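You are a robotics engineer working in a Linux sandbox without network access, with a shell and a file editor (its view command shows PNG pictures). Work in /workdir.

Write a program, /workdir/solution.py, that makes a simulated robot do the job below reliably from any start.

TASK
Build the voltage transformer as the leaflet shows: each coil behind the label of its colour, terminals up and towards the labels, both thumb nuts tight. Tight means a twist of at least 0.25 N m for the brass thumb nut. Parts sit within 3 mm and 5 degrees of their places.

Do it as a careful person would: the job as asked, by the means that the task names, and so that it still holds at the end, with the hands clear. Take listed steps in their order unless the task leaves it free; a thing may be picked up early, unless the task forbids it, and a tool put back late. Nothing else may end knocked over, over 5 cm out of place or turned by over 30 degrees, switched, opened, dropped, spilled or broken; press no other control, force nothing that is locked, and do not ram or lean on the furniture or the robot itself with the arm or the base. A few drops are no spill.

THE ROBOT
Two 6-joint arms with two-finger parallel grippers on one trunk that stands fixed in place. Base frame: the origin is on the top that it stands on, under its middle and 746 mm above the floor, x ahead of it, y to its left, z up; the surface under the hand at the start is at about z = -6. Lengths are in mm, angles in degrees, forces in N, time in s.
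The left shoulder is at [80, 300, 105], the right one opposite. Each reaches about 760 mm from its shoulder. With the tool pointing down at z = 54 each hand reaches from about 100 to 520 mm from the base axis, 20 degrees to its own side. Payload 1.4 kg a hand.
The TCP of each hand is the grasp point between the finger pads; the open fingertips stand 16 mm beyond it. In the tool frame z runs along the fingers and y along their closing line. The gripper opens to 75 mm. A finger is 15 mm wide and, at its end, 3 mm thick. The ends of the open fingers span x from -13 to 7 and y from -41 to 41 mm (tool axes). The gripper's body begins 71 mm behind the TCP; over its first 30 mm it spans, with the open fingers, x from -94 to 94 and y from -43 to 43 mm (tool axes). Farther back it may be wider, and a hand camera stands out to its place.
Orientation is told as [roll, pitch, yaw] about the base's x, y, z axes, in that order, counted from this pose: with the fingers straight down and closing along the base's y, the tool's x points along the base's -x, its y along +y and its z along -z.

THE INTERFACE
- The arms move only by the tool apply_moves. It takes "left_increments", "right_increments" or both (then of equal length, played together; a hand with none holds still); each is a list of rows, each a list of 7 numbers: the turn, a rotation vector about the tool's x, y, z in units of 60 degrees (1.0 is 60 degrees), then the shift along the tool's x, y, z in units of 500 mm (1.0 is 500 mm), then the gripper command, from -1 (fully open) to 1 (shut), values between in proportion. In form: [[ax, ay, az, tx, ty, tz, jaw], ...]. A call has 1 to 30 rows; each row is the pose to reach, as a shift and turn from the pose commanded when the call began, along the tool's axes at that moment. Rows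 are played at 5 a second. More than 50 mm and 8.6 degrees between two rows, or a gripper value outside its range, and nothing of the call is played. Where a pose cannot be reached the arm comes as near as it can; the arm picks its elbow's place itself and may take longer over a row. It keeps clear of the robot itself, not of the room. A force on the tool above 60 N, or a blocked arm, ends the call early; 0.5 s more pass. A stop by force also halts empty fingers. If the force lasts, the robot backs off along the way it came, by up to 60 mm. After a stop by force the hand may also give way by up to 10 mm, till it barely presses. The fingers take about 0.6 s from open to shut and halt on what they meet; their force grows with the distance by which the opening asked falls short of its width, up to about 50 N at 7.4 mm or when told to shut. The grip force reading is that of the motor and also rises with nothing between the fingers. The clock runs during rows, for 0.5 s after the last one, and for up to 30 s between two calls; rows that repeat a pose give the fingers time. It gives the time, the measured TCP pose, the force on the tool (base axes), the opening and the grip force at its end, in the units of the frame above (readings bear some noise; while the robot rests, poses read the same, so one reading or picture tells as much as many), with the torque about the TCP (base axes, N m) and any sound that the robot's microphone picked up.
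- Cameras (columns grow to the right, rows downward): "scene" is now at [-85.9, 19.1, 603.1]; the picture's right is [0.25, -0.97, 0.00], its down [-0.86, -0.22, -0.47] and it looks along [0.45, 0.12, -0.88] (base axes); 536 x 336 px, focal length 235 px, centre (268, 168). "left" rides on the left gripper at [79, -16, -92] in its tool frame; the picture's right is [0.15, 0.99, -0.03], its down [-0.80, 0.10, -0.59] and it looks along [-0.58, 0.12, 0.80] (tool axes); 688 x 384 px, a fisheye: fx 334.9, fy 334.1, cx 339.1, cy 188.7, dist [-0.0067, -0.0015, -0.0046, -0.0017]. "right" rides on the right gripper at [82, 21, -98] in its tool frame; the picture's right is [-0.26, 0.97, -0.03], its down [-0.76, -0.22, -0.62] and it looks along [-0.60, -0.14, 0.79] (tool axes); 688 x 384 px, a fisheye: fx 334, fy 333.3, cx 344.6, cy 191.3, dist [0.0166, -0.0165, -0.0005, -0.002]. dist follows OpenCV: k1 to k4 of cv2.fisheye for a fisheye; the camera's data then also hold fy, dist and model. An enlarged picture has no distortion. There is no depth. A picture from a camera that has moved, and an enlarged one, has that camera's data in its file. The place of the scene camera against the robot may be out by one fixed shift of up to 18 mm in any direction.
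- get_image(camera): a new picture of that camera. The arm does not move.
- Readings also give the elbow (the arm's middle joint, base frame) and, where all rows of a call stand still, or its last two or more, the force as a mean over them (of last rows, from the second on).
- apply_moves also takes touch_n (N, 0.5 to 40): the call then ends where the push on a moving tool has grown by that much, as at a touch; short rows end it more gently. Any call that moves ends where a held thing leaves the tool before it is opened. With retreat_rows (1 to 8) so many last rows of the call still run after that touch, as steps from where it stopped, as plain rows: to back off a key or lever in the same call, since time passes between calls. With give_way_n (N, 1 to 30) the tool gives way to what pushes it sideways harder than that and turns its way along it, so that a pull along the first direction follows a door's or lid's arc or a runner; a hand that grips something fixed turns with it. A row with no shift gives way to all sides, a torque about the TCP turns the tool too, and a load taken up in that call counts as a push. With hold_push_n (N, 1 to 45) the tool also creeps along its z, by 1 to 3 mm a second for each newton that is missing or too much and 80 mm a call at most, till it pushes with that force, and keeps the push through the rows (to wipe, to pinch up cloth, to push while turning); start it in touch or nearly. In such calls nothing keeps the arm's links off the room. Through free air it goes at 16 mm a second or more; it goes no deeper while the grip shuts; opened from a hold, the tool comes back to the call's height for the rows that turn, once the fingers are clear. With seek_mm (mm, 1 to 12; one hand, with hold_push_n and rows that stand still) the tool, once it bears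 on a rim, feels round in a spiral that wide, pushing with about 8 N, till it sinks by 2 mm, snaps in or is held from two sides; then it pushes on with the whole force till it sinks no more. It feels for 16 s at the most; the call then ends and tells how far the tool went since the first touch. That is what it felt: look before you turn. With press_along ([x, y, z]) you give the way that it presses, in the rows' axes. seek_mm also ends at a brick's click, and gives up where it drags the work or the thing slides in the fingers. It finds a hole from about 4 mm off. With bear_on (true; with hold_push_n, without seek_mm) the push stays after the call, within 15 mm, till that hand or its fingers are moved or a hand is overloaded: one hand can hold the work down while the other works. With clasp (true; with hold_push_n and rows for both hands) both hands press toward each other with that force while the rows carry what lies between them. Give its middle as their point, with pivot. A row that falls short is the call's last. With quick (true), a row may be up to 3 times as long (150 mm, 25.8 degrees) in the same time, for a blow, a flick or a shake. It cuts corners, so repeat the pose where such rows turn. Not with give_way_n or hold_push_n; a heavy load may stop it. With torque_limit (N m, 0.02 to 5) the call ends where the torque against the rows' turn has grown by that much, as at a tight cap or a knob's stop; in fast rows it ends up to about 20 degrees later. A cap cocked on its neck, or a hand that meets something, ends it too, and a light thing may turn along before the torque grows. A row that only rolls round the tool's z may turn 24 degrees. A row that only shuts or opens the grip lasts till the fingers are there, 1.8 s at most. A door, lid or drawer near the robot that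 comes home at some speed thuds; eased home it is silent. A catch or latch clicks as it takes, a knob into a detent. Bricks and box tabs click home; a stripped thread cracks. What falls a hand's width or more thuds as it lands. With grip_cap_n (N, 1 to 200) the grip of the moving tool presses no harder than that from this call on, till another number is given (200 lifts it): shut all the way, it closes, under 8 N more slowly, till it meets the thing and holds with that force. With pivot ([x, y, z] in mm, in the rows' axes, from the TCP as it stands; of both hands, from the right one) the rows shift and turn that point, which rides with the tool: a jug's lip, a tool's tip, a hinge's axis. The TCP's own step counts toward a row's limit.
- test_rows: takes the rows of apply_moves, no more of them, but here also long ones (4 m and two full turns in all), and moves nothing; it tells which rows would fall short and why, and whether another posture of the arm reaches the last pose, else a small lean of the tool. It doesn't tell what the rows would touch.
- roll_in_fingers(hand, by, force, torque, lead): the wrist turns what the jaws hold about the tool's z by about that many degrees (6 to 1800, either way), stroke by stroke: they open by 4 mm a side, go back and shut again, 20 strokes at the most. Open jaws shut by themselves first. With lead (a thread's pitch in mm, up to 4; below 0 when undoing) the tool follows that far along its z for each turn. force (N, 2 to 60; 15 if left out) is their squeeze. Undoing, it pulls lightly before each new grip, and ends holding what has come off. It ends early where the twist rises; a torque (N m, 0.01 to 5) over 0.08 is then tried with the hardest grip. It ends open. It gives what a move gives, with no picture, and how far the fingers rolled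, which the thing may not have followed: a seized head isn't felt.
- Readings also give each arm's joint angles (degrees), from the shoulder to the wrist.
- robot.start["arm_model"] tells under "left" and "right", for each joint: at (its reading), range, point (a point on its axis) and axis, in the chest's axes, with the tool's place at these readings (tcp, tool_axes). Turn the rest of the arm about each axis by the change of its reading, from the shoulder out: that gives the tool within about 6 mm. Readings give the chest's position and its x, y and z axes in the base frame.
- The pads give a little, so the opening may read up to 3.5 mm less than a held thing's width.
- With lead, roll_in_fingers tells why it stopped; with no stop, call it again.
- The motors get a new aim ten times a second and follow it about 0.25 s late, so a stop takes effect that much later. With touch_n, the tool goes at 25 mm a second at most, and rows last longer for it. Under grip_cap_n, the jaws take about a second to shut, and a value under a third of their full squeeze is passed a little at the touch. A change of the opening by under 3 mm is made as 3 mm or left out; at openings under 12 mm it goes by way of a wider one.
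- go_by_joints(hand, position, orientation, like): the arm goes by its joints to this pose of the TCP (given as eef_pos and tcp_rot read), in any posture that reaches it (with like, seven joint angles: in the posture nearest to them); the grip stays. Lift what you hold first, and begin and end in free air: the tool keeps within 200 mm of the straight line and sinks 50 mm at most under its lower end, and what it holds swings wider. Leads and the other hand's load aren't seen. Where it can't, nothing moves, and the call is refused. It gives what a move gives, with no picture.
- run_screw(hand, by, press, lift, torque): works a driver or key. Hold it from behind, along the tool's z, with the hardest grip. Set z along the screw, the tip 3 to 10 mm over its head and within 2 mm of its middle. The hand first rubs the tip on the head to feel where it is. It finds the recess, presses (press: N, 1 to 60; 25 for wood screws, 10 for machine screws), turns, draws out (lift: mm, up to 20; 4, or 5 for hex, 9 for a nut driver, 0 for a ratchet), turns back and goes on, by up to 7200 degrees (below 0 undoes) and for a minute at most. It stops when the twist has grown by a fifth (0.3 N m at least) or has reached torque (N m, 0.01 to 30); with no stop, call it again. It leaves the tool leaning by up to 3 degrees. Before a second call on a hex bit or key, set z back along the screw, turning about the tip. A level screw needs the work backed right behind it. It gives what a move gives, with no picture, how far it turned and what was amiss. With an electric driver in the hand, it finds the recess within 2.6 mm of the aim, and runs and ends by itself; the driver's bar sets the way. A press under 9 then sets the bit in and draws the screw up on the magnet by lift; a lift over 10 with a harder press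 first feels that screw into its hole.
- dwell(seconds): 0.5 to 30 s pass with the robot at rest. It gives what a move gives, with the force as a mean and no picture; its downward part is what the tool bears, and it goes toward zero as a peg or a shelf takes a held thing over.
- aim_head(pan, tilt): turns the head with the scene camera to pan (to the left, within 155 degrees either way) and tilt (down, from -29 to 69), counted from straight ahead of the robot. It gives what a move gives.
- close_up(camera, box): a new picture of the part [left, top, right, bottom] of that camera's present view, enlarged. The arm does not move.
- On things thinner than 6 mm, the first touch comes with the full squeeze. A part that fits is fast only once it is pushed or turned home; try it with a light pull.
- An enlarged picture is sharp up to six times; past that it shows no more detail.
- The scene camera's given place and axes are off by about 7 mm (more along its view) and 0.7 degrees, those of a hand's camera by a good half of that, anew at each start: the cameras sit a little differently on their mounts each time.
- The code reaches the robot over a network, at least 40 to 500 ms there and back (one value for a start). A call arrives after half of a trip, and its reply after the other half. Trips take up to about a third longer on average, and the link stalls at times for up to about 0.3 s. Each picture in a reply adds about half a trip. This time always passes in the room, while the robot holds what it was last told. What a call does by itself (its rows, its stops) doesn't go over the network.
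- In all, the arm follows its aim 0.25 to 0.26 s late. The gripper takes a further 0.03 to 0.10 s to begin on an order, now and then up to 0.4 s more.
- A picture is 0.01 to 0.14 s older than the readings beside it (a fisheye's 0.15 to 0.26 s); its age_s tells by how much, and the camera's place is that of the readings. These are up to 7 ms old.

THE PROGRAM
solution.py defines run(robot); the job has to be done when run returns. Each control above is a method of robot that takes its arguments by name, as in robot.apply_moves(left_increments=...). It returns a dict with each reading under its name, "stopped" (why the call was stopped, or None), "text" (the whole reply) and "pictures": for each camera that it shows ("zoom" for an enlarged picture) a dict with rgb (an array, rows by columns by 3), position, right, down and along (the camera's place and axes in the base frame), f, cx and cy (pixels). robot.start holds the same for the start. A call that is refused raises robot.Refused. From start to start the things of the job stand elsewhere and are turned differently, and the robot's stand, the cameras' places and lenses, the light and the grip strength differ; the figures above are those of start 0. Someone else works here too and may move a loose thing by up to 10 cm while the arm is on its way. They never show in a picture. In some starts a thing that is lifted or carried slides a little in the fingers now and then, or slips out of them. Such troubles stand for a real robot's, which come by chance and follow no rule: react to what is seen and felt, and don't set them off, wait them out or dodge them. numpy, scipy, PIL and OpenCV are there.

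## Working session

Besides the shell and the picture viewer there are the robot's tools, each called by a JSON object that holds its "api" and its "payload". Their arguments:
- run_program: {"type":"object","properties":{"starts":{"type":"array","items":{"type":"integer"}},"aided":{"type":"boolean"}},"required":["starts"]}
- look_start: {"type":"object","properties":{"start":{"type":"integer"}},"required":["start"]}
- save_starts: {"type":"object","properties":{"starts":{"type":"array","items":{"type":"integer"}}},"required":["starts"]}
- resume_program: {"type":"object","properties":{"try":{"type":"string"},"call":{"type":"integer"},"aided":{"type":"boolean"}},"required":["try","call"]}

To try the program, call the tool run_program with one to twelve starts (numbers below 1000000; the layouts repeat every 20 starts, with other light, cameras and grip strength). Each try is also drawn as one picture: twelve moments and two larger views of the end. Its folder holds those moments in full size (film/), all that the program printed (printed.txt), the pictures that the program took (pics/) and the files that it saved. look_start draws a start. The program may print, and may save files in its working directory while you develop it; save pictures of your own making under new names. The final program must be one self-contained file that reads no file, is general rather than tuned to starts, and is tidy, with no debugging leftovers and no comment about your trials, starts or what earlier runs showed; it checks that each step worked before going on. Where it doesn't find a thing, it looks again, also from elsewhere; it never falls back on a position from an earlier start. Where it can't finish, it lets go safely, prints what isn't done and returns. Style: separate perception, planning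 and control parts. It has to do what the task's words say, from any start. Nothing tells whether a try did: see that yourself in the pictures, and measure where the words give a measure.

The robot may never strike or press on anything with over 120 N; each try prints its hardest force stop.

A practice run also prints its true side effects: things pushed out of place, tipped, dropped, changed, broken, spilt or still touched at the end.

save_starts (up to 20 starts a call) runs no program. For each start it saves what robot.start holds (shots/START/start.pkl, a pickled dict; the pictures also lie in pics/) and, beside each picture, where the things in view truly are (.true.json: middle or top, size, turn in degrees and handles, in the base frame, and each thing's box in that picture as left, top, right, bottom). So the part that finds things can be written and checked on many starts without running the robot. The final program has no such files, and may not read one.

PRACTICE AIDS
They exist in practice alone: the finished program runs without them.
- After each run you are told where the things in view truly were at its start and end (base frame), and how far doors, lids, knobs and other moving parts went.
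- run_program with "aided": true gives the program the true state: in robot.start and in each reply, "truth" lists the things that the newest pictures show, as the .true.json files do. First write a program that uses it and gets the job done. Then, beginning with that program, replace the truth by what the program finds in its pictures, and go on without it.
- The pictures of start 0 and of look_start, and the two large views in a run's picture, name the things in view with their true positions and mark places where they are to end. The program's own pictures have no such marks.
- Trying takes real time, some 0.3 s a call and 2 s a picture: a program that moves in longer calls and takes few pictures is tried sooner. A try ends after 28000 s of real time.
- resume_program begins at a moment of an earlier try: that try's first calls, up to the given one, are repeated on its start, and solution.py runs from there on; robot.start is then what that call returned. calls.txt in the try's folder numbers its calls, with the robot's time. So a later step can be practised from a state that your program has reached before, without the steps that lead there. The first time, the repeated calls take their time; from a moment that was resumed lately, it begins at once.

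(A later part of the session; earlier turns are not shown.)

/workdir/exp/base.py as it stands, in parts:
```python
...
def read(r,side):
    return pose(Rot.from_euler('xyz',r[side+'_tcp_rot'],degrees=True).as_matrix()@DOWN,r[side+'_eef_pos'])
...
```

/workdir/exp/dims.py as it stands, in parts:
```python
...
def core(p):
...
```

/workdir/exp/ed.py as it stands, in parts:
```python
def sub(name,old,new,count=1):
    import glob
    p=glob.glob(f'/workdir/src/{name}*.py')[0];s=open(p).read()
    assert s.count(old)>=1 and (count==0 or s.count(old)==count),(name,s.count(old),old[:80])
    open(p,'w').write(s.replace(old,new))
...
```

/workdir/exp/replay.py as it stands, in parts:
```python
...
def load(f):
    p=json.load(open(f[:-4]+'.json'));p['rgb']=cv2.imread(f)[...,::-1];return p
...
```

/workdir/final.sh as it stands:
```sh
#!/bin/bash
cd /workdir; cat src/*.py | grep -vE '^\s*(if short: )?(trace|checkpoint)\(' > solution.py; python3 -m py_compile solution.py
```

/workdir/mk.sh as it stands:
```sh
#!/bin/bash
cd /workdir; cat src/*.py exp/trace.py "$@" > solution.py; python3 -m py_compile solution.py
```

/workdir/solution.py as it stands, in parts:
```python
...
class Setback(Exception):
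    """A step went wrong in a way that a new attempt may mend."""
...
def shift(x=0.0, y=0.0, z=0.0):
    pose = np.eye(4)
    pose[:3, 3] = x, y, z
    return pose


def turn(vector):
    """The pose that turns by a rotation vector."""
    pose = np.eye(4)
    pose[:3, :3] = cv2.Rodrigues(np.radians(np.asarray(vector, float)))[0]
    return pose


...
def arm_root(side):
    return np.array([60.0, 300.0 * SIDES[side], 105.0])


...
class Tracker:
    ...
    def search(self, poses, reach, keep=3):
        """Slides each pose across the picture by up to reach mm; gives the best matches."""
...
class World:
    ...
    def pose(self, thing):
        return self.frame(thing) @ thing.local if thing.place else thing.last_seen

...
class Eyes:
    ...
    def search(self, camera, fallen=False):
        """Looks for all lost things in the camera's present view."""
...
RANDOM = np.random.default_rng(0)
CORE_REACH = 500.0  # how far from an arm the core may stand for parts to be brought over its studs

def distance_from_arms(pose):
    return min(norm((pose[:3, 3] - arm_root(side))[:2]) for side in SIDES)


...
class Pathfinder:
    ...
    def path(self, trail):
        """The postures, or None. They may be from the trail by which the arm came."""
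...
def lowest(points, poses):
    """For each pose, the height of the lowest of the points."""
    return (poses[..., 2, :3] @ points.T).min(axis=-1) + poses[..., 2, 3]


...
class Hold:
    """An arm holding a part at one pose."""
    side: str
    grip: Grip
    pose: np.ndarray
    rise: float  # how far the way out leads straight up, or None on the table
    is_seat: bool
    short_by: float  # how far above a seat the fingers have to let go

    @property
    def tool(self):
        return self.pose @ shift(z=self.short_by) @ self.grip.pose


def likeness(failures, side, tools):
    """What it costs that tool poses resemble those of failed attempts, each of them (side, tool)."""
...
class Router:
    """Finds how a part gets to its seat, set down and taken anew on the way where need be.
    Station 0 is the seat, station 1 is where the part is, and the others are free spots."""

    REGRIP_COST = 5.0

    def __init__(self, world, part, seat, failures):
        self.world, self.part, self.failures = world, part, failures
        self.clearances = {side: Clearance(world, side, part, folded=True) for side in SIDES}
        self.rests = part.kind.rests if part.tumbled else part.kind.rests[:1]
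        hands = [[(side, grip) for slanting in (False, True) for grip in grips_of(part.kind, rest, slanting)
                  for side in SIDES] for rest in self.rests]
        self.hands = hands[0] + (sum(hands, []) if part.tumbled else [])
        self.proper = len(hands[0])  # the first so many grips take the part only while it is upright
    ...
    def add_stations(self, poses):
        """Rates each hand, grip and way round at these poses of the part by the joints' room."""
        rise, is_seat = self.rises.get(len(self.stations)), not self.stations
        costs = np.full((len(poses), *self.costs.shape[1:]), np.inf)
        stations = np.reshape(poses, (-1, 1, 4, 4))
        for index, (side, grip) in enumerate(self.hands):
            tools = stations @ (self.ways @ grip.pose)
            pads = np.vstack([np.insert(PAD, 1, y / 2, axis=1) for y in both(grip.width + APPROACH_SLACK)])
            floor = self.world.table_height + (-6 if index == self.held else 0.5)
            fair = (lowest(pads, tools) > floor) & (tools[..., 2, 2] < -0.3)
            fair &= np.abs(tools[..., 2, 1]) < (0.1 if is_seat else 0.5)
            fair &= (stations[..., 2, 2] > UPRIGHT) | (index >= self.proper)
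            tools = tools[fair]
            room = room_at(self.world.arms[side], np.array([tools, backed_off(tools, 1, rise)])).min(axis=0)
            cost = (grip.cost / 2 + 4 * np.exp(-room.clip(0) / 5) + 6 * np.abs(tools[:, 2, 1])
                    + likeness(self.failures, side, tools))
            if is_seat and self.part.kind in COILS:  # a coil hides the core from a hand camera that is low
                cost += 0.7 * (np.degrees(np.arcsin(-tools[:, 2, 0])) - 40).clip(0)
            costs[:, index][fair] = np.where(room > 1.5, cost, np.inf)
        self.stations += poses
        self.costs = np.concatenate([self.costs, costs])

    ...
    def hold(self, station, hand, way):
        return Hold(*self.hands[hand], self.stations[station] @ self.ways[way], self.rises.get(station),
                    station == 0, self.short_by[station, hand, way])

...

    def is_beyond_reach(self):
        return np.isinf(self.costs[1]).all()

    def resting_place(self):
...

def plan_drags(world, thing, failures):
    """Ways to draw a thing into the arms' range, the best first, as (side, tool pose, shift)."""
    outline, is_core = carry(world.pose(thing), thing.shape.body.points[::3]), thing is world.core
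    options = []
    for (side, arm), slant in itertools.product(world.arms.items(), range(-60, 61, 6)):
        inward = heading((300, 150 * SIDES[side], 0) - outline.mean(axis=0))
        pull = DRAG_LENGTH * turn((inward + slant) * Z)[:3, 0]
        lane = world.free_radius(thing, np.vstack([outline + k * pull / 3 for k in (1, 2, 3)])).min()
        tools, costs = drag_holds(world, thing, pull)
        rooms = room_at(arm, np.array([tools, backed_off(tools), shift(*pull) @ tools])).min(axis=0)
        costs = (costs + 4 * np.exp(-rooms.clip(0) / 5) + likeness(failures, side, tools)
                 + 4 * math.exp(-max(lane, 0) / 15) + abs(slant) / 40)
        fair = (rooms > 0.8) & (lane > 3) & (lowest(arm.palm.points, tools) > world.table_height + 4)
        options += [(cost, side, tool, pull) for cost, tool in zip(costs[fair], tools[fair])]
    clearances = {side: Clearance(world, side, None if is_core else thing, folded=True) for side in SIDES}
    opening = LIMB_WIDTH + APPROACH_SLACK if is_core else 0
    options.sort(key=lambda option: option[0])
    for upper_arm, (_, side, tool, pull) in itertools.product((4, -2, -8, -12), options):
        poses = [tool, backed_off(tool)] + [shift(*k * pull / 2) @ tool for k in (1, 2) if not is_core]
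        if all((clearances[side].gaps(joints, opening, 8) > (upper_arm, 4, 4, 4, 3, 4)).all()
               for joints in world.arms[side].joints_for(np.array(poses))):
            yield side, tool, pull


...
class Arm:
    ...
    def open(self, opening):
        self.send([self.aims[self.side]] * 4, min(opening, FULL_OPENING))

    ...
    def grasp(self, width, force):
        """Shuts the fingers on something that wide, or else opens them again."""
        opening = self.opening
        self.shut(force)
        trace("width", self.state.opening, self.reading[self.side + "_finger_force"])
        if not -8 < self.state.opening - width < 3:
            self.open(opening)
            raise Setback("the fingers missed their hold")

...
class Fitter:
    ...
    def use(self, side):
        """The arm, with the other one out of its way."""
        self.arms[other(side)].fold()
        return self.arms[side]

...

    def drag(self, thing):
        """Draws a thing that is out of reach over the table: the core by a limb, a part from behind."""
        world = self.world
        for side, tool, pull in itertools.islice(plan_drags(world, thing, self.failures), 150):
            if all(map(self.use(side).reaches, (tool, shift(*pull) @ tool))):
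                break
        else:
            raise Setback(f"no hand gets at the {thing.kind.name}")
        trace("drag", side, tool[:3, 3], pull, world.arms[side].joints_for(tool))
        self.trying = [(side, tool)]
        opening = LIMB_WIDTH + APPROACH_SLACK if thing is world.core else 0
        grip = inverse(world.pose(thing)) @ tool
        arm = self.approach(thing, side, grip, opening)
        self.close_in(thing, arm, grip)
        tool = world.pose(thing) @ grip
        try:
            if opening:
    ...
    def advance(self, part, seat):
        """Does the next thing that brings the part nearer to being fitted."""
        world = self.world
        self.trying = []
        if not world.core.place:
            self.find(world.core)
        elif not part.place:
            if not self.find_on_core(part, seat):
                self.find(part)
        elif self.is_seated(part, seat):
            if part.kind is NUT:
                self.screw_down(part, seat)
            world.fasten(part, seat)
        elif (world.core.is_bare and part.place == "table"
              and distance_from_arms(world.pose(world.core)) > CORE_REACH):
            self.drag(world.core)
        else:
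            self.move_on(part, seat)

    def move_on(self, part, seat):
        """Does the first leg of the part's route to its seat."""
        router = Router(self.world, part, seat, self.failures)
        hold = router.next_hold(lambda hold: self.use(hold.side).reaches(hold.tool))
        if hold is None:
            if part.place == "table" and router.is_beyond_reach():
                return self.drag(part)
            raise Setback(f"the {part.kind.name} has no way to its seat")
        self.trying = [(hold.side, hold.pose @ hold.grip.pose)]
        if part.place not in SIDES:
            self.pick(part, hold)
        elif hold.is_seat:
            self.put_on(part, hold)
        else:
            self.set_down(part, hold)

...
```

```bash
cd /workdir && cat src/f_eyes.py
```

```text
# ======================================================================================
# Perception: finding and following things with the three cameras
# ======================================================================================

class TableMap:
    """The table top as one camera sees it, drawn from above."""

    CELL = 3.0

    def __init__(self, world, camera, views):
        self.world, self.views = world, views
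        self.eye = world.camera(camera)
        xs, ys = np.meshgrid(np.arange(-300, 1000, self.CELL), np.arange(-900, 900, self.CELL))
        self.points = np.dstack([xs, ys, np.full(xs.shape, world.table_height)])
        self.pixels = [view.project(carry(inverse(self.eye), self.points)) for view in views]
        self.rgb = self.gather([view.smooth for view in views])
        self.green = has_colour(cv2.blur(self.rgb, (3, 3)), "green")
        solid = cv2.erode(self.green.astype(np.uint8), np.ones((7, 7), np.uint8))
        for outline in cv2.findContours(solid, cv2.RETR_EXTERNAL, cv2.CHAIN_APPROX_SIMPLE)[0]:
            if cv2.contourArea(outline) * self.CELL ** 2 > 8000:
                corners = cv2.approxPolyDP(cv2.convexHull(outline), 2, True)[:, 0]
                world.widen_table(self.points[corners[:, 1], corners[:, 0], :2])
        self.on_table = world.overhang(self.points) < 10

    def gather(self, images):
        result = np.zeros(self.points.shape[:2] + images[0].shape[2:], images[0].dtype)
        for view, pixels, image in zip(self.views, self.pixels, images):
            inside = view.holds(pixels, -0.6)
            result[inside] = view.sample(image, pixels)[inside]
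        return result

    def patches(self, kind, screens, keep=4):
        """The likeliest places of the kind, by patches of its colour and size amid the green."""
        free = (self.gather([1 - view.covered(screens) for view in self.views]) > 0) & self.on_table
        mask = (has_colour(self.rgb, kind.colour) & free).astype(np.uint8)
        size = kind.shape.body.high - kind.shape.body.low
        mask = cv2.morphologyEx(mask, cv2.MORPH_OPEN, np.ones((2, 2), np.uint8))
        grown = cv2.dilate(mask, np.ones((7, 7), np.uint8))
        count, labels, _, middles = cv2.connectedComponentsWithStats(grown)
        area, rim, green = (np.bincount(labels[cells], minlength=count) for cells in
                            (mask > 0, free & (mask == 0), free & (mask == 0) & self.green))
        share = (area + 1e-3) * self.CELL ** 2 / (size[0] * size[1])
        merit = np.minimum(share, 1.5 / share) * (0.2 + green / (rim + 1))
        places = []
        for label in np.argsort(-merit)[:keep]:
            if merit[label] > 0.1:
                point = self.points[0, 0] + self.CELL * np.r_[middles[label], 0]
                sight = self.eye[:3, 3] - point
                places.append((point + sight * min(0.7 * size[2], 30) / sight[2])[:2])
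        return places


def leaflet_places(world, view, eye, screens, keep=8):
    """The likeliest poses of the leaflet: a printed board that is lighter than all around it."""
    shade = np.log(view.smooth.min(axis=2) + 20)
    light = cv2.morphologyEx(shade, cv2.MORPH_CLOSE, np.ones((7, 7)))
    layers = np.dstack([light, cv2.blur(light - shade, (21, 21))])
    layers[view.covered(screens) > 0] = np.nan
    layers = np.pad(layers, ((1, 1), (1, 1), (0, 0)), constant_values=np.nan)
    edges = BLANK_LEAFLET.edges[::4]
    inward = np.cross(edges[:, 6:9], edges[:, 3:6])
    spots = np.mgrid[0:1000:16, -800:800:16, 0:1].reshape(3, -1).T
    spots = spots[world.overhang(spots) < 60]
    found = []
    for yaw in range(0, 360, 4):
        pose = inverse(eye) @ world.on_table(0, 0, yaw)
        frames = [carry(pose, edges[:, :3] + depth * inward) + (spots @ eye[:3, :3])[:, None]
                  for depth in (-18, 18, 80)]
        outer, inner, middle = (view.sample(layers, 1 + view.project(frame).clip(-1, view.size))
                                for frame in frames)
        merit = (np.nansum(np.clip((inner - outer)[..., 0] - 0.1, -0.3, 0.4), axis=1)
                 + np.nansum(np.clip(10 * middle[..., 1] - 0.4, -0.3, 0.1), axis=1))
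        found.append((merit.max(), world.on_table(*spots[merit.argmax(), :2], yaw)))
    return [pose for _, pose in sorted(found, key=lambda item: -item[0])[:keep]]


class Eyes:
    """Takes pictures and brings the world's knowledge up to date with them."""

    SURE = 0.75  # the share of a shape's edges that leaves no doubt
    PLAY_IN_HAND = (1.0, 3.0, 1.0, 2.0, 0.7, 2.0)  # spreads of a twist in the tool's frame
    PLAY_ON_CORE = (1.5, 1.5, 2.0, 0.8, 0.8, 3.0)  # and in the core's
    NUDGE = (0, 0, 0.1, 0.15, 0.15, 0)  # and of the core itself, each time that it is worked on

    def __init__(self, robot, world):
        self.robot, self.world, self.head = robot, world, None
        self.lenses = {name: View(picture) for name, picture in robot.start["pictures"].items()}

    def aim_head(self, pan, tilt):
        if (pan, tilt) != self.head:
            self.head = pan, tilt
            self.robot.aim_head(pan=float(pan), tilt=float(tilt))
            self.world.take(self.robot.dwell(seconds=0.5))
        return self.picture("scene")

    def survey_table(self):
        """Looks all round for the table's edges."""
        for pan in range(-150, 151, 60):
            TableMap(self.world, "scene", [self.aim_head(pan, 50)])

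    def picture(self, camera, box=None):
        if box is None:
            view = View(self.robot.get_image(camera=camera)["pictures"][camera])
        else:
            box = [int(edge) for edge in box]
            view = View(self.robot.close_up(camera=camera, box=box)["pictures"]["zoom"])
        if camera == "scene":
            self.world.told_head = view.told_pose
        return view

    def close_up(self, camera, points, margin):
        """An enlarged view of points given in the camera's frame, or None if they are out of it."""
        lens = self.lenses[camera]
        points = points[lens.holds(lens.project(points)) & (unit(points)[:, 2] > 0.65)]
        if len(points) < 12:
            return None
        pixels = lens.project(points[:, None] + margin * np.array([X, Y, -X, -Y])).reshape(-1, 2)
        low, high = pixels.min(axis=0), pixels.max(axis=0)
        half = np.maximum(high - low, lens.size / 6) / 2
        corners = np.clip((low + high) / 2 + [-half, half], 0, lens.size)
        return self.picture(camera, corners.ravel())

    def screens(self, camera, but=None):
        """What may hide a thing from the camera."""
        world = self.world
        screens = [(body, pose, 4.0) for body, pose in FIXTURES if body is not HEAD]
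        for side, arm in world.arms.items():
            bodies = arm.bodies(arm.joints, arm.opening)
            screens += ([(*bodies[0], 5.0), (*bodies[-1], 1.5)] if side == camera
                        else [(body, pose, 5.0) for body, pose in bodies])
        screens += [(thing.shape.body, world.pose(thing), 6.0 if thing.kind is LEAFLET else 1.0)
                    for thing in world.things if thing.place and thing is not but]
        back = inverse(world.camera(camera))
        return [(body, back @ pose, margin) for body, pose, margin in screens]

    def match(self, tracker, expected, covariance, turns=(np.zeros(3),)):
        """The best fit near the expected pose; turns are rotation vectors to try about it."""
        spread = np.sqrt(np.diag(covariance))
        fits = [tracker.refine(expected, expected, covariance)] if spread[3:].max() < 5 else []
        if not fits or fits[0].support < self.SURE:
            sight = unit(expected[:3, 3])
            depth = math.sqrt(sight @ expected[:3, :3] @ covariance[3:, 3:] @ expected[:3, :3].T @ sight)
            middle = shift(*tracker.shape.edges[:, :3].mean(axis=0))
            starts = [shift(*(k * depth * sight)) @ expected @ middle @ turn(vector) @ inverse(middle)
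                      for k in ((-1.5, 0, 1.5) if depth > 0.015 * norm(expected[:3, 3]) else (0,))
                      for vector in turns]
            fits += [tracker.refine(pose, expected, covariance, (3, 2, 2, 1.4, 1, 0.6, 0.3, 0.15, 0, 0))
                     for pose in tracker.search(starts, 4 + 3 * spread[3:].max())]
        return max(fits, key=lambda fit: fit.support, default=Fit(expected, np.zeros((6, 6)), 0.0, 0))

    @staticmethod
    def enough(thing, camera):
        """The share of its edges that has to be found of a thing that is where it is expected."""
        return 0.7 if camera in SIDES and thing.kind is not CORE else 0.52

    def believe(self, predict, fit, roughness=1.0):
        floor = roughness * np.repeat([0.15, 0.1 + norm(fit.pose[:3, 3]) / 800], 3)
        noise = 2 * np.linalg.inv(fit.information + 1e-4 * np.eye(6)) + np.diag(floor ** 2)
        return self.world.belief.correct(predict, fit.pose, noise)

    def seen_by(self, camera, thing):
        return lambda: inverse(self.world.camera(camera)) @ self.world.pose(thing)

    def measure_mount(self, side):
        """Learns how the hand's camera sits, from its view of the open fingers."""
        arm, shape = self.world.arms[side], fingertip_shape()

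        def predict():
            return inverse(arm.mount)

        view = self.close_up(side, carry(predict(), shape.edges[:, :3]), 12)
        fit = self.match(Tracker(view, shape), predict(), self.world.belief.doubt(predict))
        return fit.support > 0.65 and self.believe(predict, fit)

    def in_sight(self, thing, camera):
        """The thing's edge points that the camera should see, in its frame."""
        pose = self.seen_by(camera, thing)()
        edges = carry(pose, thing.shape.seen_from(inverse(pose)[:3, 3])[0])
        tracker = Tracker(self.lenses[camera], thing.shape, self.screens(camera, thing))
        return edges[tracker.unhidden(edges) & (unit(edges)[:, 2] > 0.65)]

    def follow(self, thing, camera, view=None):
        """Measures a thing that stands on the table. None: hidden; False: not where it was."""
        edges = self.in_sight(thing, camera)
        if len(edges) < 40:
            return None
        predict = self.seen_by(camera, thing)
        covariance = self.world.belief.doubt(predict) + np.diag([0.3, 0.3, 0.3, 1, 1, 1])
        spread = np.sqrt(np.diag(covariance))
        view = view or self.close_up(camera, edges, 6 + 3 * spread[3:].max())
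        tracker = Tracker(view, thing.shape, self.screens(camera, thing))
        yaws = spread[2] * np.array([-1.5, 0, 1.5] if spread[2] > 1.2 else [0])
        fit = self.match(tracker, predict(), covariance, np.outer(yaws, Z))
        trace("follow", thing, camera, view, fit, tracker.screens, predict())
        if fit.count < 35:
            return None
        if fit.support < self.enough(thing, camera) or not self.believe(predict, fit):
            return False
        if thing.kind is CORE:
            red, blue = (tracker.coloured(fit.pose, LABEL_SPOTS, [colour]) for colour in ("red", "blue"))
            self.world.red_side += np.sign(np.array(LABEL_SPOTS)[:, 0]) @ (red - blue)
        return True

    def inspect(self, part, camera, view=None, play=1.0):
        """Measures a part in a hand or on the core. None: hidden; False: not there."""
        edges = self.in_sight(part, camera)
        if len(edges) < 25:
            return None
        spread = play * np.array(self.PLAY_ON_CORE if part.place == "core" else self.PLAY_IN_HAND)
        axes = np.kron(np.eye(2), part.local[:3, :3].T)
        loosest = spread[:3].argmax()
        turns = np.outer(spread[loosest] * np.arange(-4, 5), axes[:3, loosest])
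        tracker = Tracker(view or self.close_up(camera, edges, 12), part.shape, self.screens(camera, part))
        expected = self.seen_by(camera, part)()
        covariance = axes @ np.diag(spread ** 2) @ axes.T
        fit = self.match(tracker, expected, covariance, turns)
        for pose in [shift(*depth * unit(fit.pose[:3, 3])) @ fit.pose for depth in both(3)]:
            rival = tracker.refine(pose, expected, covariance, (0.6, 0.3, 0.15, 0, 0))
            if rival.support > fit.support + 0.02:
                fit = rival
        trace("inspect", part, camera, tracker.view, fit, tracker.screens, expected)
        if fit.support < self.enough(part, camera) or fit.count < 20:
            return False
        self.world.put(part, part.place, self.world.camera(camera) @ fit.pose)
        return True

    def compare(self, part, camera):
        """Measures the core and a part on it or over it in one picture."""
        core = self.world.core
        view = self.close_up(camera, np.vstack([self.in_sight(thing, camera) for thing in (part, core)]), 8)
        if view is None:
            return None
        self.world.belief.loosen(core, self.NUDGE)
        return self.follow(core, camera, view) and self.inspect(part, camera, view)

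    @staticmethod
    def right_way_round(tracker, kind, pose, up):
        """Of the poses with the same outline, the one that the marks bear out, or None. Of a coil
        on its side, it is enough to know at which end the terminals are."""
        ways = [pose @ turn(yaw * Z) for yaw in np.arange(0, 360, 360 / kind.lookalikes)]
        if angle_between(up, pose[:3, 2]) > 6:
            ways += [way @ shift(z=COIL_HEIGHT) @ turn(180 * X) for way in ways]
        votes = np.array([tracker.coloured(way, kind.marks, kind.mark_colours).mean() for way in ways])
        trace("votes", votes)
        best, lead = ways[votes.argmax()], 0.5
        if up @ best[:3, 2] < UPRIGHT:
            votes, lead = votes.reshape(2, -1).max(axis=1), 0.7
        return best if votes.max() >= np.sort(votes)[-2] + lead else None

    def best_fit(self, tracker, kind, eye, guesses, reach, covariance, count):
        """The best fit on the table within reach of the likeliest guesses, or None."""
        widths = max(1.0, kind.shape.step / 3) * np.array([3, 3, 2, 2, 1.4, 1, 0.6, 0.3, 0.15, 0, 0])
        starts, fits = tracker.search(guesses, reach, count), []
        if kind is LEAFLET:
            blank = Tracker(tracker.view, BLANK_LEAFLET, tracker.screens)
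            starts += [blank.refine(pose, pose, covariance, widths).pose
                       for pose in blank.search(guesses, reach, 8)]
        for pose in starts:
            sunk = self.world.table_height - kind.shape.bottom(eye @ pose)
            pose[:3, 3] *= 1 + sunk / (eye[2, :3] @ pose[:3, 3])
            fits.append(tracker.refine(pose, pose, covariance, widths))
        return max(fits, key=lambda fit: (fit.support - 0.5) * fit.count, default=None)

    @staticmethod
    def is_convincing(fit, tracker, thing):
        kind = thing.kind
        trace("identify", thing, "", tracker.view, fit, tracker.screens, fit.pose)
        whole = len(thing.shape.seen_from(inverse(fit.pose)[:3, 3])[0])
        return (fit.support >= kind.clarity
                and fit.support * fit.count >= (0.2 if kind is LEAFLET else 0.4) * whole
                and tracker.colour_share(fit.pose, kind.colour) >= (0.25 if thing.is_bare else 0.05))

    def identify(self, thing, camera, guesses, reach, flat=True):
        """Looks closely for a thing at about the guessed poses."""
        world, kind, eye = self.world, thing.kind, self.world.camera(camera)
        guesses = [inverse(eye) @ pose for pose in guesses]
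        points = np.vstack([carry(pose, thing.shape.body.points[::7]) for pose in guesses])
        view = self.close_up(camera, points, reach)
        if view is None:
            return False
        tracker = Tracker(view, thing.shape, self.screens(camera, thing))
        covariance = np.diag([1, 1, 10, 30, 30, 15] if flat else [10, 10, 10, 30, 30, 30]) ** 2.0
        fit = self.best_fit(tracker, kind, eye, guesses, reach, covariance, 4 if flat else 14)
        if fit is None or not self.is_convincing(fit, tracker, thing):
            return False
        if kind.marks:
            pose = self.right_way_round(tracker, kind, fit.pose, eye[2, :3])
            if pose is None:
                return False
            fit = tracker.refine(pose, pose, covariance)
        pose = eye @ fit.pose
        if not flat:
            tilt = norm(to_twist(inverse(pose) @ thing.shape.levelled(pose, 0))[:3])
            height = thing.shape.bottom(pose) - world.table_height
            flat = tilt < 4 and height < 2 + norm(fit.pose[:3, 3]) / 60
            trace("lies", kind.name, flat, tilt, height, pose[2, :3])
        world.lay(thing, pose, 30.0, flat)
        if not self.believe(self.seen_by(camera, thing), fit, 12 if kind is LEAFLET else 1):
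            world.lose(thing)
        return thing.place is not None

    def identify_at(self, thing, camera, place, fallen):
        """Looks closely for a thing at a place on the table: upright, or lying anyhow if fallen."""
        kind, radius, spot = thing.kind, thing.shape.body.radius, self.world.on_table(*place, 0)
        yaws = np.arange(0, 360, 360 / radius)
        poses = [turn(yaw * Z) for yaw in yaws if yaw < 360 / kind.lookalikes or not thing.is_bare]
        if fallen:
            poses += [turn(yaw * Z) @ rest for rest in kind.rests[1:3] for yaw in yaws]
            poses += [turn(15 * axis) @ pose for pose in poses for axis in (X, Y, -X, -Y)]
        guesses = [spot @ shift(z=-thing.shape.bottom(pose)) @ pose for pose in poses]
        return self.identify(thing, camera, guesses, 10 + 0.4 * radius, not fallen)

    def search(self, camera, fallen=False):
        """Looks for all lost things in the camera's present view."""
        world = self.world
        whole = self.picture(camera)
        half = whole.size // 2
        views = [whole] if camera in SIDES else [self.picture(camera, [*(half * at), *(half * at + half)])
                                                 for at in itertools.product((0, 1), repeat=2)]
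        table = TableMap(world, camera, views)
        for thing in world.lost():
            screens = self.screens(camera)
            if thing.kind is LEAFLET:
                self.identify(thing, camera, leaflet_places(world, whole, table.eye, screens), 25)
            elif thing.kind is not YOKE or world.core.place:
                for place in table.patches(thing.kind, screens):
                    if self.identify_at(thing, camera, place, fallen and thing is not world.core):
                        break

    def blind_spots(self, thing, count=6):
        """Where a hand should look for a lost thing: where it was, then where the head can't see."""
        world = self.world
        known = [world.pose(other)[:3, 3] for other in world.lying()] or [300 * X]
        start = np.mean(known, axis=0) if thing.last_seen is None else thing.last_seen[:3, 3]
        start = np.r_[start[:2], world.table_height + 15]
        spots = np.mgrid[-100:820:30, -660:661:30, 0:1].reshape(3, -1).T + start * Z
        tracker = Tracker(self.lenses["scene"], None, self.screens("scene"))
        spots = spots[~tracker.unhidden(carry(inverse(world.camera("scene")), spots))]
        spots = np.vstack([start, spots[world.free_radius(thing, spots) > 8]])
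        return spread_out(spots, -norm(spots - start, axis=1), 130, count)
```

```bash
cd /workdir && ls shots | tr '\n' ' '; ls shots/0 shots/0/pics; python3 - <<'E'
import json,glob,numpy as np,sys
sys.path.insert(0,'/workdir')
import solution as S
print(S.arm_root('left'))
for s in range(20):
    fs=glob.glob(f'shots/{s}/pics/*scene*.true.json')
    if not fs: continue
    t=json.load(open(fs[0]))
    th=t if isinstance(t,list) else t.get('things',t)
    if s==0: print(th[0] if isinstance(th,list) else list(th.items())[0])
    for x in th:
        if 'core' in x['name']:
            m=np.array(x.get('middle')); yaw=x.get('turn',x.get('turn_deg',0))
            P=S.shift(*m)@S.turn(yaw*S.Z)
            print(s,m,yaw,round(S.distance_from_arms(P)),[round(S.distance_from_arms(P@S.shift(k))) for k in (35,-35)])
E
grep -l "can't see the core" runs/0[34]*/printed.txt | while read f; do echo $f $(grep -c "can't see the core" $f); done
```

```text
0 1 10 11 116 12 13 14 15 16 18 19 2 20 21 22 23 24 25 26 27 28 29 3 30 31 32 33 34 36 38 39 4 5 52 56 6 7 76 8 9 96 shots/0:
pics
start.pkl

shots/0/pics:
000_left.json
000_left.png
000_left.true.json
000_right.json
000_right.png
000_right.true.json
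000_scene.json
000_scene.png
000_scene.true.json
[ 60. 300. 105.]
{'name': 'transformer core', 'centre': [281.0, 62.0, 69.0], 'size': [190.0, 110.0, 150.0], 'yaw': 142.0, 'tilt': 0, 'foot_top_z': [-6.0, 144.0], 'box': [245, 113, 317, 183]}
runs/032_start5/printed.txt 3
runs/043_start5012/printed.txt 8
runs/044_start5012/printed.txt 3Traceback (most recent call last):
  File "<stdin>", line 14, in <module>
TypeError: iteration over a 0-d array
```

```bash
cd /workdir && awk '/393s route/,/456s route/' runs/044_start5012/printed.txt | grep -v "miss \[" | sed "s/  */ /g; s/\[ /[/g; s/array//g" | cut -c1-130 | head -40; awk '/501s route/,/582s route/' runs/044_start5012/printed.txt | grep -E "core left|lower|seated" | sed "s/  */ /g; s/\[ /[/g; s/array//g" | cut -c1-130 | head -30
```

```text
393s route blue coil 1.9 1 [('left', ([508., 28.]), 36, 1.9, 0, 0)]
397s travel lag [-0.21 -0.35 1.37]
 [150] inspect blue coil left sup 0.94 n 175 col 0.57 d [-0.03 -0.03 -0.01 -0.08 -0.03 0.11]
 [151] follow core scene sup 0.90 n 845 col 0.35 d [-0.11 0.09 -0. -0.4 -0.28 0.84]
 [152] follow blue coil scene sup 0.90 n 143 col 0.72 d [0.07 0.32 0.27 0.46 1.1 -0.22]
401s travel lag [1.54 1.95 1.56]
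 [153] inspect blue coil left sup 0.94 n 175 col 0.57 d [-0.01 -0.12 -0.06 0.12 0. -0.04]
 [154] follow core scene sup 0.85 n 857 col 0.36 d [-0.07 0.09 0.01 -0.38 -0.2 0.85]
 [155] follow blue coil scene sup 0.87 n 136 col 0.71 d [-0.05 0.31 0.16 0.16 0.53 0.05]
 [156] inspect blue coil left sup 0.96 n 166 col 0.57 d [0.02 0.05 -0.06 -0.01 -0. -0.01]
409s lower [-0.12 0.43 0.03 -2.26 0.56 69.9 ] goal 72.1 lag [1.39 -1.77 2.04] [11.9, -6.8, 2.6]
 [157] inspect blue coil left sup 0.94 n 165 col 0.58 d [0.05 0.12 0.05 -0.08 0.02 -0. ]
413s lower [0.17 0.25 0.23 -0.78 0.9 58.68] goal 58.8 lag [0.54 -0.36 0.14] [11.5, -6.7, 1.3]
 [158] inspect blue coil left sup 0.95 n 165 col 0.57 d [-0.01 -0.08 -0.03 0.1 -0. -0.02]
416s lower [-0.15 -0.33 -0.06 -0.11 -0.26 55.14] goal 56.1 lag [0.31 -0.27 0.93] [11.0, -6.3, 0.6]
Setback in fitting the blue coil: the left camera can't see the core
421s travel lag [5.58 0.92 6.89]
422s resync [5.58 0.92 6.89] None
 [159] follow core scene sup 0.88 n 880 col 0.35 d [-0.06 0.06 0. -0.29 -0.2 0.8 ]
 [160] follow red coil scene sup 0.90 n 229 col 0.80 d [-0.03 0.62 -0.01 -0.96 0.05 -0.68]
 [161] follow thumb nut scene sup 0.83 n 109 col 0.83 d [0.07 0.22 0. 0.18 0.14 -0.19]
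 [162] follow thumb nut scene sup 0.74 n 107 col 0.87 d [0.04 -0.11 -0. 0.17 0.01 0.09]
 [163] follow clamp bar scene sup 1.00 n 170 col 0.99 d [0.15 0.01 -0.03 0.08 -0.07 0.03]
 [164] follow yoke scene sup 0.98 n 188 col 0.85 d [-0.16 0.07 -0.04 -0.25 -0.09 -0.26]
427s route blue coil 3.4 1 [('left', ([508., 28.]), 36, 3.4, 0, 0)]
429s travel lag [4.08 -3.7 3. ]
 [165] inspect blue coil left sup 0.95 n 174 col 0.57 d [0.01 0.01 0.12 -0.06 0.03 0.04]
 [166] follow core scene sup 0.87 n 880 col 0.35 d [-0.09 0.09 0.01 -0.3 -0.2 0.81]
 [167] follow blue coil scene sup 0.88 n 148 col 0.70 d [0.05 0.28 0.11 0.83 -0.14 -0.64]
433s travel lag [0.76 2.02 3.47]
 [168] inspect blue coil left sup 0.95 n 176 col 0.56 d [-0.02 -0.2 -0.1 0.15 -0. -0.03]
 [169] follow core scene sup 0.86 n 856 col 0.35 d [-0.08 0.09 0.02 -0.31 -0.14 0.77]
 [170] follow blue coil scene sup 0.86 n 139 col 0.70 d [-0.05 0.29 -0.08 0.34 -0.74 -0.24]
 [171] inspect blue coil left sup 0.95 n 167 col 0.57 d [-0.02 0.04 -0.07 -0.01 -0.03 -0.01]
441s lower [-0.07 0.38 0.17 -1.93 0.86 69.56] goal 71.6 lag [0.9 -1.88 2.03] [10.8, -7.5, 1.9]
 [172] inspect blue coil left sup 0.95 n 165 col 0.58 d [0.04 0.09 0.06 -0.05 0.03 -0. ]
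444s lower [0.05 0.47 0.22 -0.24 0.15 57.34] goal 58.7 lag [0.48 0.94 1.39] [10.9, -6.9, 1.7]
Setback in fitting the blue coil: the left camera can't see the core
451s travel lag [6.21 3.37 6.02]
451s resync [6.91 1.17 8.62] None
518s lower [-0.05 0.44 0.07 0.94 0.15 71.12] goal 72.6 lag [-1.29 0.08 1.53] [11.4, -6.9, 1.8]
521s lower [-0.05 0.33 0.11 -0.07 0.89 59.18] goal 59.2 lag [-0.46 -0.74 0. ] [11.8, -7.1, -0.3]
525s lower [-0.06 0.3 0.09 0.08 1.68 56.19] goal 56.1 lag [-1.1 -1.34 -0.08] [10.6, -7.1, 0.5]
528s lower [0.02 -0.09 0.07 -1.07 0.77 55.91] goal 56.1 lag [1.29 -0.15 0.2 ] [-0.6, 0.5, -6.1]
532s lower [-0.01 -0.01 0.01 -1.14 0.4 54.99] goal 56.1 lag [0.81 -0.91 1.11] [8.1, -4.9, 1.0]
536s lower [0.06 -0.54 0.09 2.23 0.5 59.66] goal 56.1 lag [-1.71 0.7 -3.49] [-10.6, 7.0, -8.6]
539s lower [0.07 -0.35 -0.02 1.02 0.39 58.36] goal 56.1 lag [-0.81 0.07 -2.23] [2.3, -0.2, 0.5]
 [210] follow core left sup 0.76 n 76 col 0.39 d [-0. 0.08 -0.07 0.92 -1.12 0.35]
542s lower [0.06 0.07 0.06 -1.52 1.5 53.57] goal 56.1 lag [0.67 -0.74 2.07] [2.2, -0.6, -0.7]
 [212] follow core left sup 0.76 n 67 col 0.50 d [-0.17 0.1 0.13 0.29 -0.2 0.02]
 [213] follow core left sup 0.75 n 76 col 0.43 d [-0.01 0.05 0.05 -0.01 0.7 -0.15]
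546s lower [0.04 -0.12 -0.01 0.03 0.65 50.82] goal 50.6 lag [-0.6 -1.18 -0.04] [0.1, -0.1, -0.2]
 [215] follow core left sup 0.85 n 112 col 0.33 d [-0.02 0.03 -0.02 0.52 0.21 0.55]
549s lower [0.02 0.23 0.03 -0.73 0.41 43.75] goal 42.8 lag [-0.08 -0.69 -1.38] [5.8, -3.1, 0.1]
 [217] follow core left sup 0.87 n 126 col 0.60 d [-0.02 0.02 -0.04 0.51 0.36 0.63]
552s lower [-0.01 0.25 -0.04 -0.43 0.11 33.38] goal 35.8 lag [-0.34 -0.54 1.81] [2.5, -0.9, -3.9]
 [219] follow core left sup 0.84 n 134 col 0.57 d [0.06 0.1 -0.08 -0.45 -0.88 0.81]
555s lower [-0. -0.18 -0.13 0.53 -0.16 23.98] goal 25.4 lag [0.91 1.22 0.9 ] [11.9, -5.8, -0.2]
 [221] follow core left sup 0.79 n 174 col 0.59 d [0.08 0.06 0.11 -0.49 -0.13 -1.21]
559s lower [0.1 -0.26 -0.17 0.8 -0.48 17.19] goal 16.0 lag [0.1 0.68 0.11] [1.2, -0.4, 0.3]
 [223] follow core left sup 0.78 n 196 col 0.53 d [-0.03 -0.07 0.04 0.18 -0.06 -0.12]
563s lower [-0.01 -0.11 -0.12 -0.62 -0.34 10.16] goal 9.2 lag [0.41 0.17 -0.79] [-1.7, 0.4, 0.1]
 [225] follow core left sup 0.68 n 203 col 0.48 d [-0.01 -0.03 0.01 -0.11 0.16 -0.17]
566s lower [0. -0.09 0. -0.49 -0.3 2.2 ] goal 2.2 lag [0.31 -0.16 0.2 ] [0.0, -0.1, 0.0]
 [227] follow core left sup 0.74 n 216 col 0.49 d [-0.02 -0.03 0.02 0.05 -0.01 0.03]
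569s lower [0.05 -0.08 -0.17 0.21 -0.34 0.46] goal -1.5 lag [0.03 0.37 -1.89] [1.3, -0.1, 2.0]
 [229] follow core left sup 0.73 n 215 col 0.50 d [-0. 0.07 0.06 -0.52 0.24 0.16]
573s seated blue coil core [0.19 0.15 -0.1 0.05 -0.21 0.32]
```

```bash
cd /workdir && python3 - <<'E'
import json,glob,numpy as np,sys,re
sys.path.insert(0,'/workdir')
import solution as S
for s in list(range(20))+[32,52,25]:
    fs=glob.glob(f'shots/{s}/pics/*scene*.true.json')
    if not fs: continue
    t=json.load(open(fs[0]))
    th=t if isinstance(t,list) else t.get('things',t)
    for x in th:
        if 'core' in x['name']:
            m=np.array(x['centre']); yaw=x['yaw']
            P=S.shift(*m)@S.turn(yaw*S.Z)
            print(s,m,yaw,round(S.distance_from_arms(P)),[round(S.distance_from_arms(P@S.shift(k))) for k in (35,-35)])
print()
# coil seat tilts and the least number of core points seen while lining up
for f in sorted(glob.glob('runs/03[2-9]*/printed.txt')+glob.glob('runs/04*/printed.txt')):
    L=open(f).read().split('\n')
    for i,l in enumerate(L):
        m=re.search(r"route (\w+ coil) ([\d.]+) \d+ \[\('(\w+)', array\(\[([^\]]*?)\]\), (-?\d+), ([\d.]+), (\d+), (-?\d+)\)\]",l)
        if m and int(m[5])>=33:
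            ns=[];end=''
            for k in L[i+1:i+200]:
                if ' route ' in k: break
                q=re.search(r'follow core (left|right) sup [\d.]+ n (\d+)',k)
                if q: ns.append(int(q[2]))
                if 'Setback' in k or 'seated' in k: end=k[:60];break
            print(f[5:-12],m[3],m[4],m[5],ns[:7],end[-35:] if 'Setb' in end else 'ok')
E
```

```text
0 [281.  62.  69.] 142.0 325 [290, 359]
1 [ 180. -166.   67.] 85.0 180 [209, 153]
2 [ 405. -216.   75.] 10.0 355 [390, 320]
3 [ 296. -214.   75.] -49.0 251 [266, 241]
4 [206. 213.  71.] 74.0 170 [165, 182]
5 [ 426. -184.   69.] -33.0 384 [407, 363]
6 [215.  43.  70.] 2.0 300 [319, 285]
7 [150.  91.  71.] 85.0 228 [197, 259]
8 [ 368. -202.   72.] 144.0 323 [304, 345]
9 [ 385. -202.   71.] -39.0 339 [360, 321]
10 [ 284. -348.   71.] -57.0 229 [255, 206]
11 [204.  51.  65.] 87.0 288 [259, 318]
12 [627.  12.  71.] -18.0 636 [671, 601]
13 [341.  34.  72.] -149.0 387 [379, 398]
14 [381.  43.  70.] -154.0 411 [397, 427]
15 [419.  75.  66.] 26.0 424 [443, 406]
16 [398. 171.  65.] -77.0 362 [382, 343]
18 [296. 215.  65.] -177.0 251 [219, 283]
19 [210. 196.  65.] -139.0 183 [177, 194]
32 [627.  12.  71.] -18.0 636 [671, 601]
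52 [627.  12.  71.] -18.0 636 [671, 601]
25 [ 426. -184.   69.] -33.0 384 [407, 363]

032_start10 right  261., -318. 43 [342, 268, 196, 192, 199, 205, 216] ok
032_start12 right 483., -52. 42 [300, 279, 329, 383, 372, 416, 410] ok
032_start12 left 420., -21. 45 [288, 158, 149, 157, 155, 157, 161] ok
032_start14 left 408.,  59. 37 [211, 498, 524, 567, 570, 565, 574] ok
032_start15 left 446.,  98. 36 [330, 125, 135, 189, 187, 192, 222] ok
032_start15 right 383.,  68. 45 [620, 305, 223, 226, 224, 242, 242] ok
032_start3 left  276., -186. 47 [259, 343, 297, 296, 285, 293, 291] ok
032_start5 right  451., -201. 35 [307, 354, 406, 409, 407, 418, 454] ok
032_start5 left  391., -163. 53 [] d coil: the left camera can't see t
032_start5 left  391., -163. 48 [] d coil: the left camera can't see t
032_start5 left  391., -163. 49 [] d coil: the left camera can't see t
032_start5 right  391., -162. 43 [315, 205, 161, 157, 156, 157, 161] ok
032_start9 right  357., -183. 36 [397, 329, 270, 257, 263, 263, 272] ok
035_start40 left 244.,  88. 36 [179, 131, 96, 93, 100, 103, 112] ok
035_start41 left  183., -198. 38 [226, 134, 172, 186, 186, 166, 205] ok
035_start48 right  332., -180. 36 [234, 214, 149, 132, 138, 151, 151] ok
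039_start1 left  171., -198. 36 [74, 106, 122, 143, 147, 206, 237] ok
039_start56 left 388., 203. 36 [287, 293, 223, 213, 218, 234, 239] ok
040_start12 left 471.,  15. 36 [89, 111, 129, 103, 124, 106, 163] ok
040_start15 left 446.,  98. 36 [288, 122, 136, 177, 182, 230, 186] ok
040_start5 right  451., -201. 36 [312, 323, 385, 382, 471, 407, 417] ok
040_start7 right 155., 126. 36 [88, 106, 118, 116, 155, 126, 183] ok
041_start1 left  171., -197. 36 [111, 131, 122, 137, 159, 145, 208] ok
041_start21 left  179., -199. 36 [114, 170, 222, 252, 235, 249, 253] ok
042_start21 left  179., -199. 36 [99, 160, 211, 203, 214, 245, 216] ok
042_start38 left 334., 220. 38 [135, 138, 178, 168, 171, 166, 181] g the red coil: the red coil sticks
042_start38 left 334., 220. 44 [62, 109, 155, 159, 172, 152, 209] ok
044_start5012 left 508.,  28. 36 [] ue coil: the left camera can't see 
044_start5012 left 508.,  28. 36 [] ue coil: the left camera can't see 
044_start5012 left 508.,  28. 36 [] ue coil: the left camera can't see 
044_start5012 left 508.,  28. 36 [76, 67, 76, 112, 126, 134, 174] ok
044_start8016 left 391., 206. 36 [236, 128, 118, 109, 112, 115, 185] ok
```

```bash
cd /workdir && grep -n -A14 "def hides" src/a_geometry.py; grep -n -A14 "def seen_from" src/*.py | cut -d- -f3-; grep -n -A14 "def unhidden" src/d_vision.py; grep -n -B1 -A8 "def holds" src/d_vision.py
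```

```text
127:    def hides(self, points, eye, margin):
128-        """Whether the body, grown by the margin, lies between each point and the eye."""
129-        near = self.planes[:, :3] @ points.T + self.planes[:, 3:] - margin
130-        far = (self.planes[:, :3] @ eye + self.planes[:, 3] - margin)[:, None]
131-        crossing = near / np.where(np.abs(near - far) < 1e-9, 1e-9, near - far)
132-        enters = np.where(near > 0, np.where(far > 0, 2.0, crossing), 0.0).max(axis=0)
133-        leaves = np.where((near <= 0) & (far > 0), crossing, 1.0).min(axis=0)
134-        return enters < leaves
135-
136-
137-class Body:
138-    """Solids that move together, made ready for distance checks."""
139-
140-    def __init__(self, solids, step=5.0):
141-        self.solids = solids
src/a_geometry.py:249:    def seen_from(self, eye):
        """Points on the edges in sight, the edges' directions and how unsharp they are."""
        point, direction, first, second = (self.edges[:, k:k + 3] for k in (0, 3, 6, 9))
        bevel = self.edges[:, 12]
        sight = unit(eye - point)
        a, b = (first * sight).sum(axis=1), (second * sight).sum(axis=1)
        crease = (a > 0) & (b > 0)
        share = np.where(crease, 0.5 + 0.3 * np.abs(first[:, 2]), (a > b) == (a + b > 0))[:, None]
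        point = point - bevel[:, None] * (share * first + (1 - share) * second)
        facing = np.maximum(a, b) > 0.05
        probes = self.edges[facing, :3] + 0.1 * (first + second)[facing]

        axis, radius = self.pins[:, :3], self.pins[:, 3:]
        level = (eye - axis) * (1, 1, 0)
        lean = np.minimum(radius / np.maximum(norm(level, axis=1, keepdims=True), 1e-6), 1.0)
110:    def unhidden(self, points):
111-        free = (points[:, 2] > 20) & self.view.holds(self.view.project(points), 4)
112-        rays = unit(points)
113-        for body, pose, margin in self.screens:
114-            near = free & (norm(np.cross(rays, carry(pose, body.middle)), axis=1)
115-                           < body.radius + 2 * margin)
116-            if near.any():
117-                back = inverse(pose)
118-                local = carry(back, points[near])
119-                free[near] = ~np.any([solid.hides(local, back[:3, 3], margin)
120-                                      for solid in body.solids], axis=0)
121-        return free
122-
123-    def expect(self, pose):
124-        """The pixels of the edge points in sight, their normals, their spread in pixels and how
52-
53:    def holds(self, pixels, border=2):
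54-        return ((pixels >= border) & (pixels <= self.size - 1 - border)).all(axis=-1)
55-
56-    @staticmethod
57-    def sample(image, pixels):
58-        return cv2.remap(image, pixels.astype(np.float32), None, cv2.INTER_LINEAR,
59-                         borderMode=cv2.BORDER_REPLICATE)
60-
61-    def covered(self, screens):
```

```bash
cd /workdir && python3 - <<'E'
import glob,re
for f in sorted(glob.glob('runs/03[2-9]*/printed.txt')+glob.glob('runs/04*/printed.txt')):
    L=open(f).read().split('\n')
    for i,l in enumerate(L):
        m=re.search(r"route (.*?) ([\d.]+) \d+ \[\('(\w+)', array\(\[(.*?)\]\), (-?\d+), ([\d.]+), (\d+), (-?\d+)\)",l)
        if m and float(m[6])>=3.5:
            out=[]
            for k in L[i+1:i+60]:
                if ' route ' in k: break
                if re.search('width|Setback|SLIP',k): out.append(re.sub(' +',' ',k)[-30:])
            if any('width' in o for o in out): print(f[5:-12],m[1],m[3],m[4],m[5],m[8],'cost',m[6],'|',' | '.join(out[:3]))
E
cat exp/ed.py
```

```text
032_start13 yoke left 660., 253. 34 18 cost 4.5 | 541s width 27.7 53.7 | w the yoke sits in the fingers
032_start15 thumb nut left 710., 145. 48 0 cost 3.8 | 677s width 24.3 54.0
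032_start16 thumb nut right 28., 74. -12 -13 cost 4.2 | 1645s width 24.3 55.3
039_start56 thumb nut right 31., 73. -12 -13 cost 4.2 | 1392s width 23.2 55.4
040_start13 yoke left 659., 253. 34 18 cost 3.7 | 525s width 29.1 53.5 | w the yoke sits in the fingers
040_start15 thumb nut left 712., 147. 48 0 cost 3.9 | 604s width 24.3 54.6
042_start21 red coil left 455., 125. 45 18 cost 4.7 | 493s width 59.4 31.3 |  the fingers missed their hold
042_start38 red coil left 333., 220. -36 0 cost 4.1 | 892s width 55.4 31.6
044_start6013 yoke left 657., 255. 23 18 cost 5.4 | 402s width 32.4 53.6 |  the fingers missed their hold
044_start6013 yoke left 656., 255. 23 18 cost 6.8 | 421s width 33.6 54.2 |  the fingers missed their hold
044_start6013 yoke left 656., 254. 23 18 cost 8.3 | 438s width 31.3 46.4 |  the fingers missed their hold
044_start6013 yoke left 657., 254. 23 18 cost 9.8 | 457s width 32.9 54.3 |  the fingers missed their hold
044_start8016 thumb nut left 677., 280. 46 -13 cost 4.5 | 671s width 24.6 55.4
def sub(name,old,new,count=1):
    import glob
    p=glob.glob(f'/workdir/src/{name}*.py')[0];s=open(p).read()
    assert s.count(old)>=1 and (count==0 or s.count(old)==count),(name,s.count(old),old[:80])
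    open(p,'w').write(s.replace(old,new))
def between(name,start,end,new):
    import glob
    p=glob.glob(f'/workdir/src/{name}*.py')[0];s=open(p).read()
    assert s.count(start)==1,(name,s.count(start),start)
    a=s.index(start);b=len(s) if end is None else s.index(end,a+len(start))
    open(p,'w').write(s[:a]+new+s[b:])
```

```bash
cd /workdir && python3 - <<'E'
import sys; sys.path.insert(0,'exp')
from ed import *
sub('h_','''        """Shuts the fingers on something that wide, or else opens them again."""
''','''        """Shuts the fingers on something that wide, or else opens them again. In a slanting grip
        they may hold it by two edges, which are farther apart."""
''')
sub('h_','if not -8 < self.state.opening - width < 3:','if not -8 < self.state.opening - width < 3 + 20 * abs(self.state.tool[2, 1]):')
sub('g_','CORE_REACH = 500.0  # how far from an arm the core may stand for parts to be brought over its studs',
 'EASY_REACH = 450.0  # how far from an arm a thing may stand for the hand to get at it from above')
sub('g_','''    short_by: float  # how far above a seat the fingers have to let go
''','''    short_by: float  # how far above a seat the fingers have to let go
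    cost: float
''')
sub('g_','''                    station == 0, self.short_by[station, hand, way])''','''                    station == 0, self.short_by[station, hand, way], self.costs[station, hand, way])''')
sub('g_','''                    + likeness(self.failures, side, tools))
            if is_seat and''','''                    + (3 if is_seat else 1) * likeness(self.failures, side, tools))
            if is_seat and''')
sub('g_','''    REGRIP_COST = 5.0
''','''    REGRIP_COST, AWKWARD_COST = 5.0, 3.5
''')
sub('g_','''    def is_beyond_reach(self):
        return np.isinf(self.costs[1]).all()
''','''    def worth_of_drag(self, hold):
        """What dragging the part may cost to be better than that first hold, which may be None."""
        if self.part.place != "table":
            return 0.0
        if hold is None:
            return np.inf if np.isinf(self.costs[1]).all() else 0.0
        is_awkward = hold.cost > self.AWKWARD_COST and distance_from_arms(hold.pose) > EASY_REACH
        return hold.cost + 2 if is_awkward else 0.0
''')
sub('g_','def plan_drags(world, thing, failures):','def plan_drags(world, thing, failures, worth):')
sub('g_','''        fair = (rooms > 0.8) & (lane > 3) & (lowest(arm.palm.points, tools) > world.table_height + 4)
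''','''        fair = (rooms > 0.8) & (lane > 3) & (costs < worth)
        fair &= lowest(arm.palm.points, tools) > world.table_height + 4
''')
sub('i_','''    def drag(self, thing):
        """Draws a thing that is out of reach over the table: the core by a limb, a part from behind."""
        world = self.world
        for side, tool, pull in itertools.islice(plan_drags(world, thing, self.failures), 150):
            if all(map(self.use(side).reaches, (tool, shift(*pull) @ tool))):
                break
        else:
            raise Setback(f"no hand gets at the {thing.kind.name}")
''','''    def draw_nearer(self, thing, worth=np.inf):
        """Drags a thing towards the arms, if there is a way that is worth it; tells whether there was."""
        for side, tool, pull in itertools.islice(plan_drags(self.world, thing, self.failures, worth), 150):
            if all(map(self.use(side).reaches, (tool, shift(*pull) @ tool))):
                self.drag(thing, side, tool, pull)
                return True
        return False

    def drag(self, thing, side, tool, pull):
        """Draws a thing over the table: the core by a limb, a part from behind."""
        world = self.world
''')
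sub('i_','''        elif (world.core.is_bare and part.place == "table"
              and distance_from_arms(world.pose(world.core)) > CORE_REACH):
            self.drag(world.core)
        else:
            self.move_on(part, seat)
''','''        else:
            core_is_far = world.core.is_bare and distance_from_arms(world.pose(world.core)) > EASY_REACH
            if not (core_is_far and part.place == "table" and self.draw_nearer(world.core)):
                self.move_on(part, seat)
''')
sub('i_','''        if hold is None:
            if part.place == "table" and router.is_beyond_reach():
                return self.drag(part)
            raise''','''        worth = router.worth_of_drag(hold)
        if worth and self.draw_nearer(part, worth):
            return
        if hold is None:
            raise''')
E
./final.sh && python3 exp/unused.py; awk 'length>108' solution.py; ./mk.sh
```

```text
unused ['_', '__init__', '__post_init__', '__getitem__']
```

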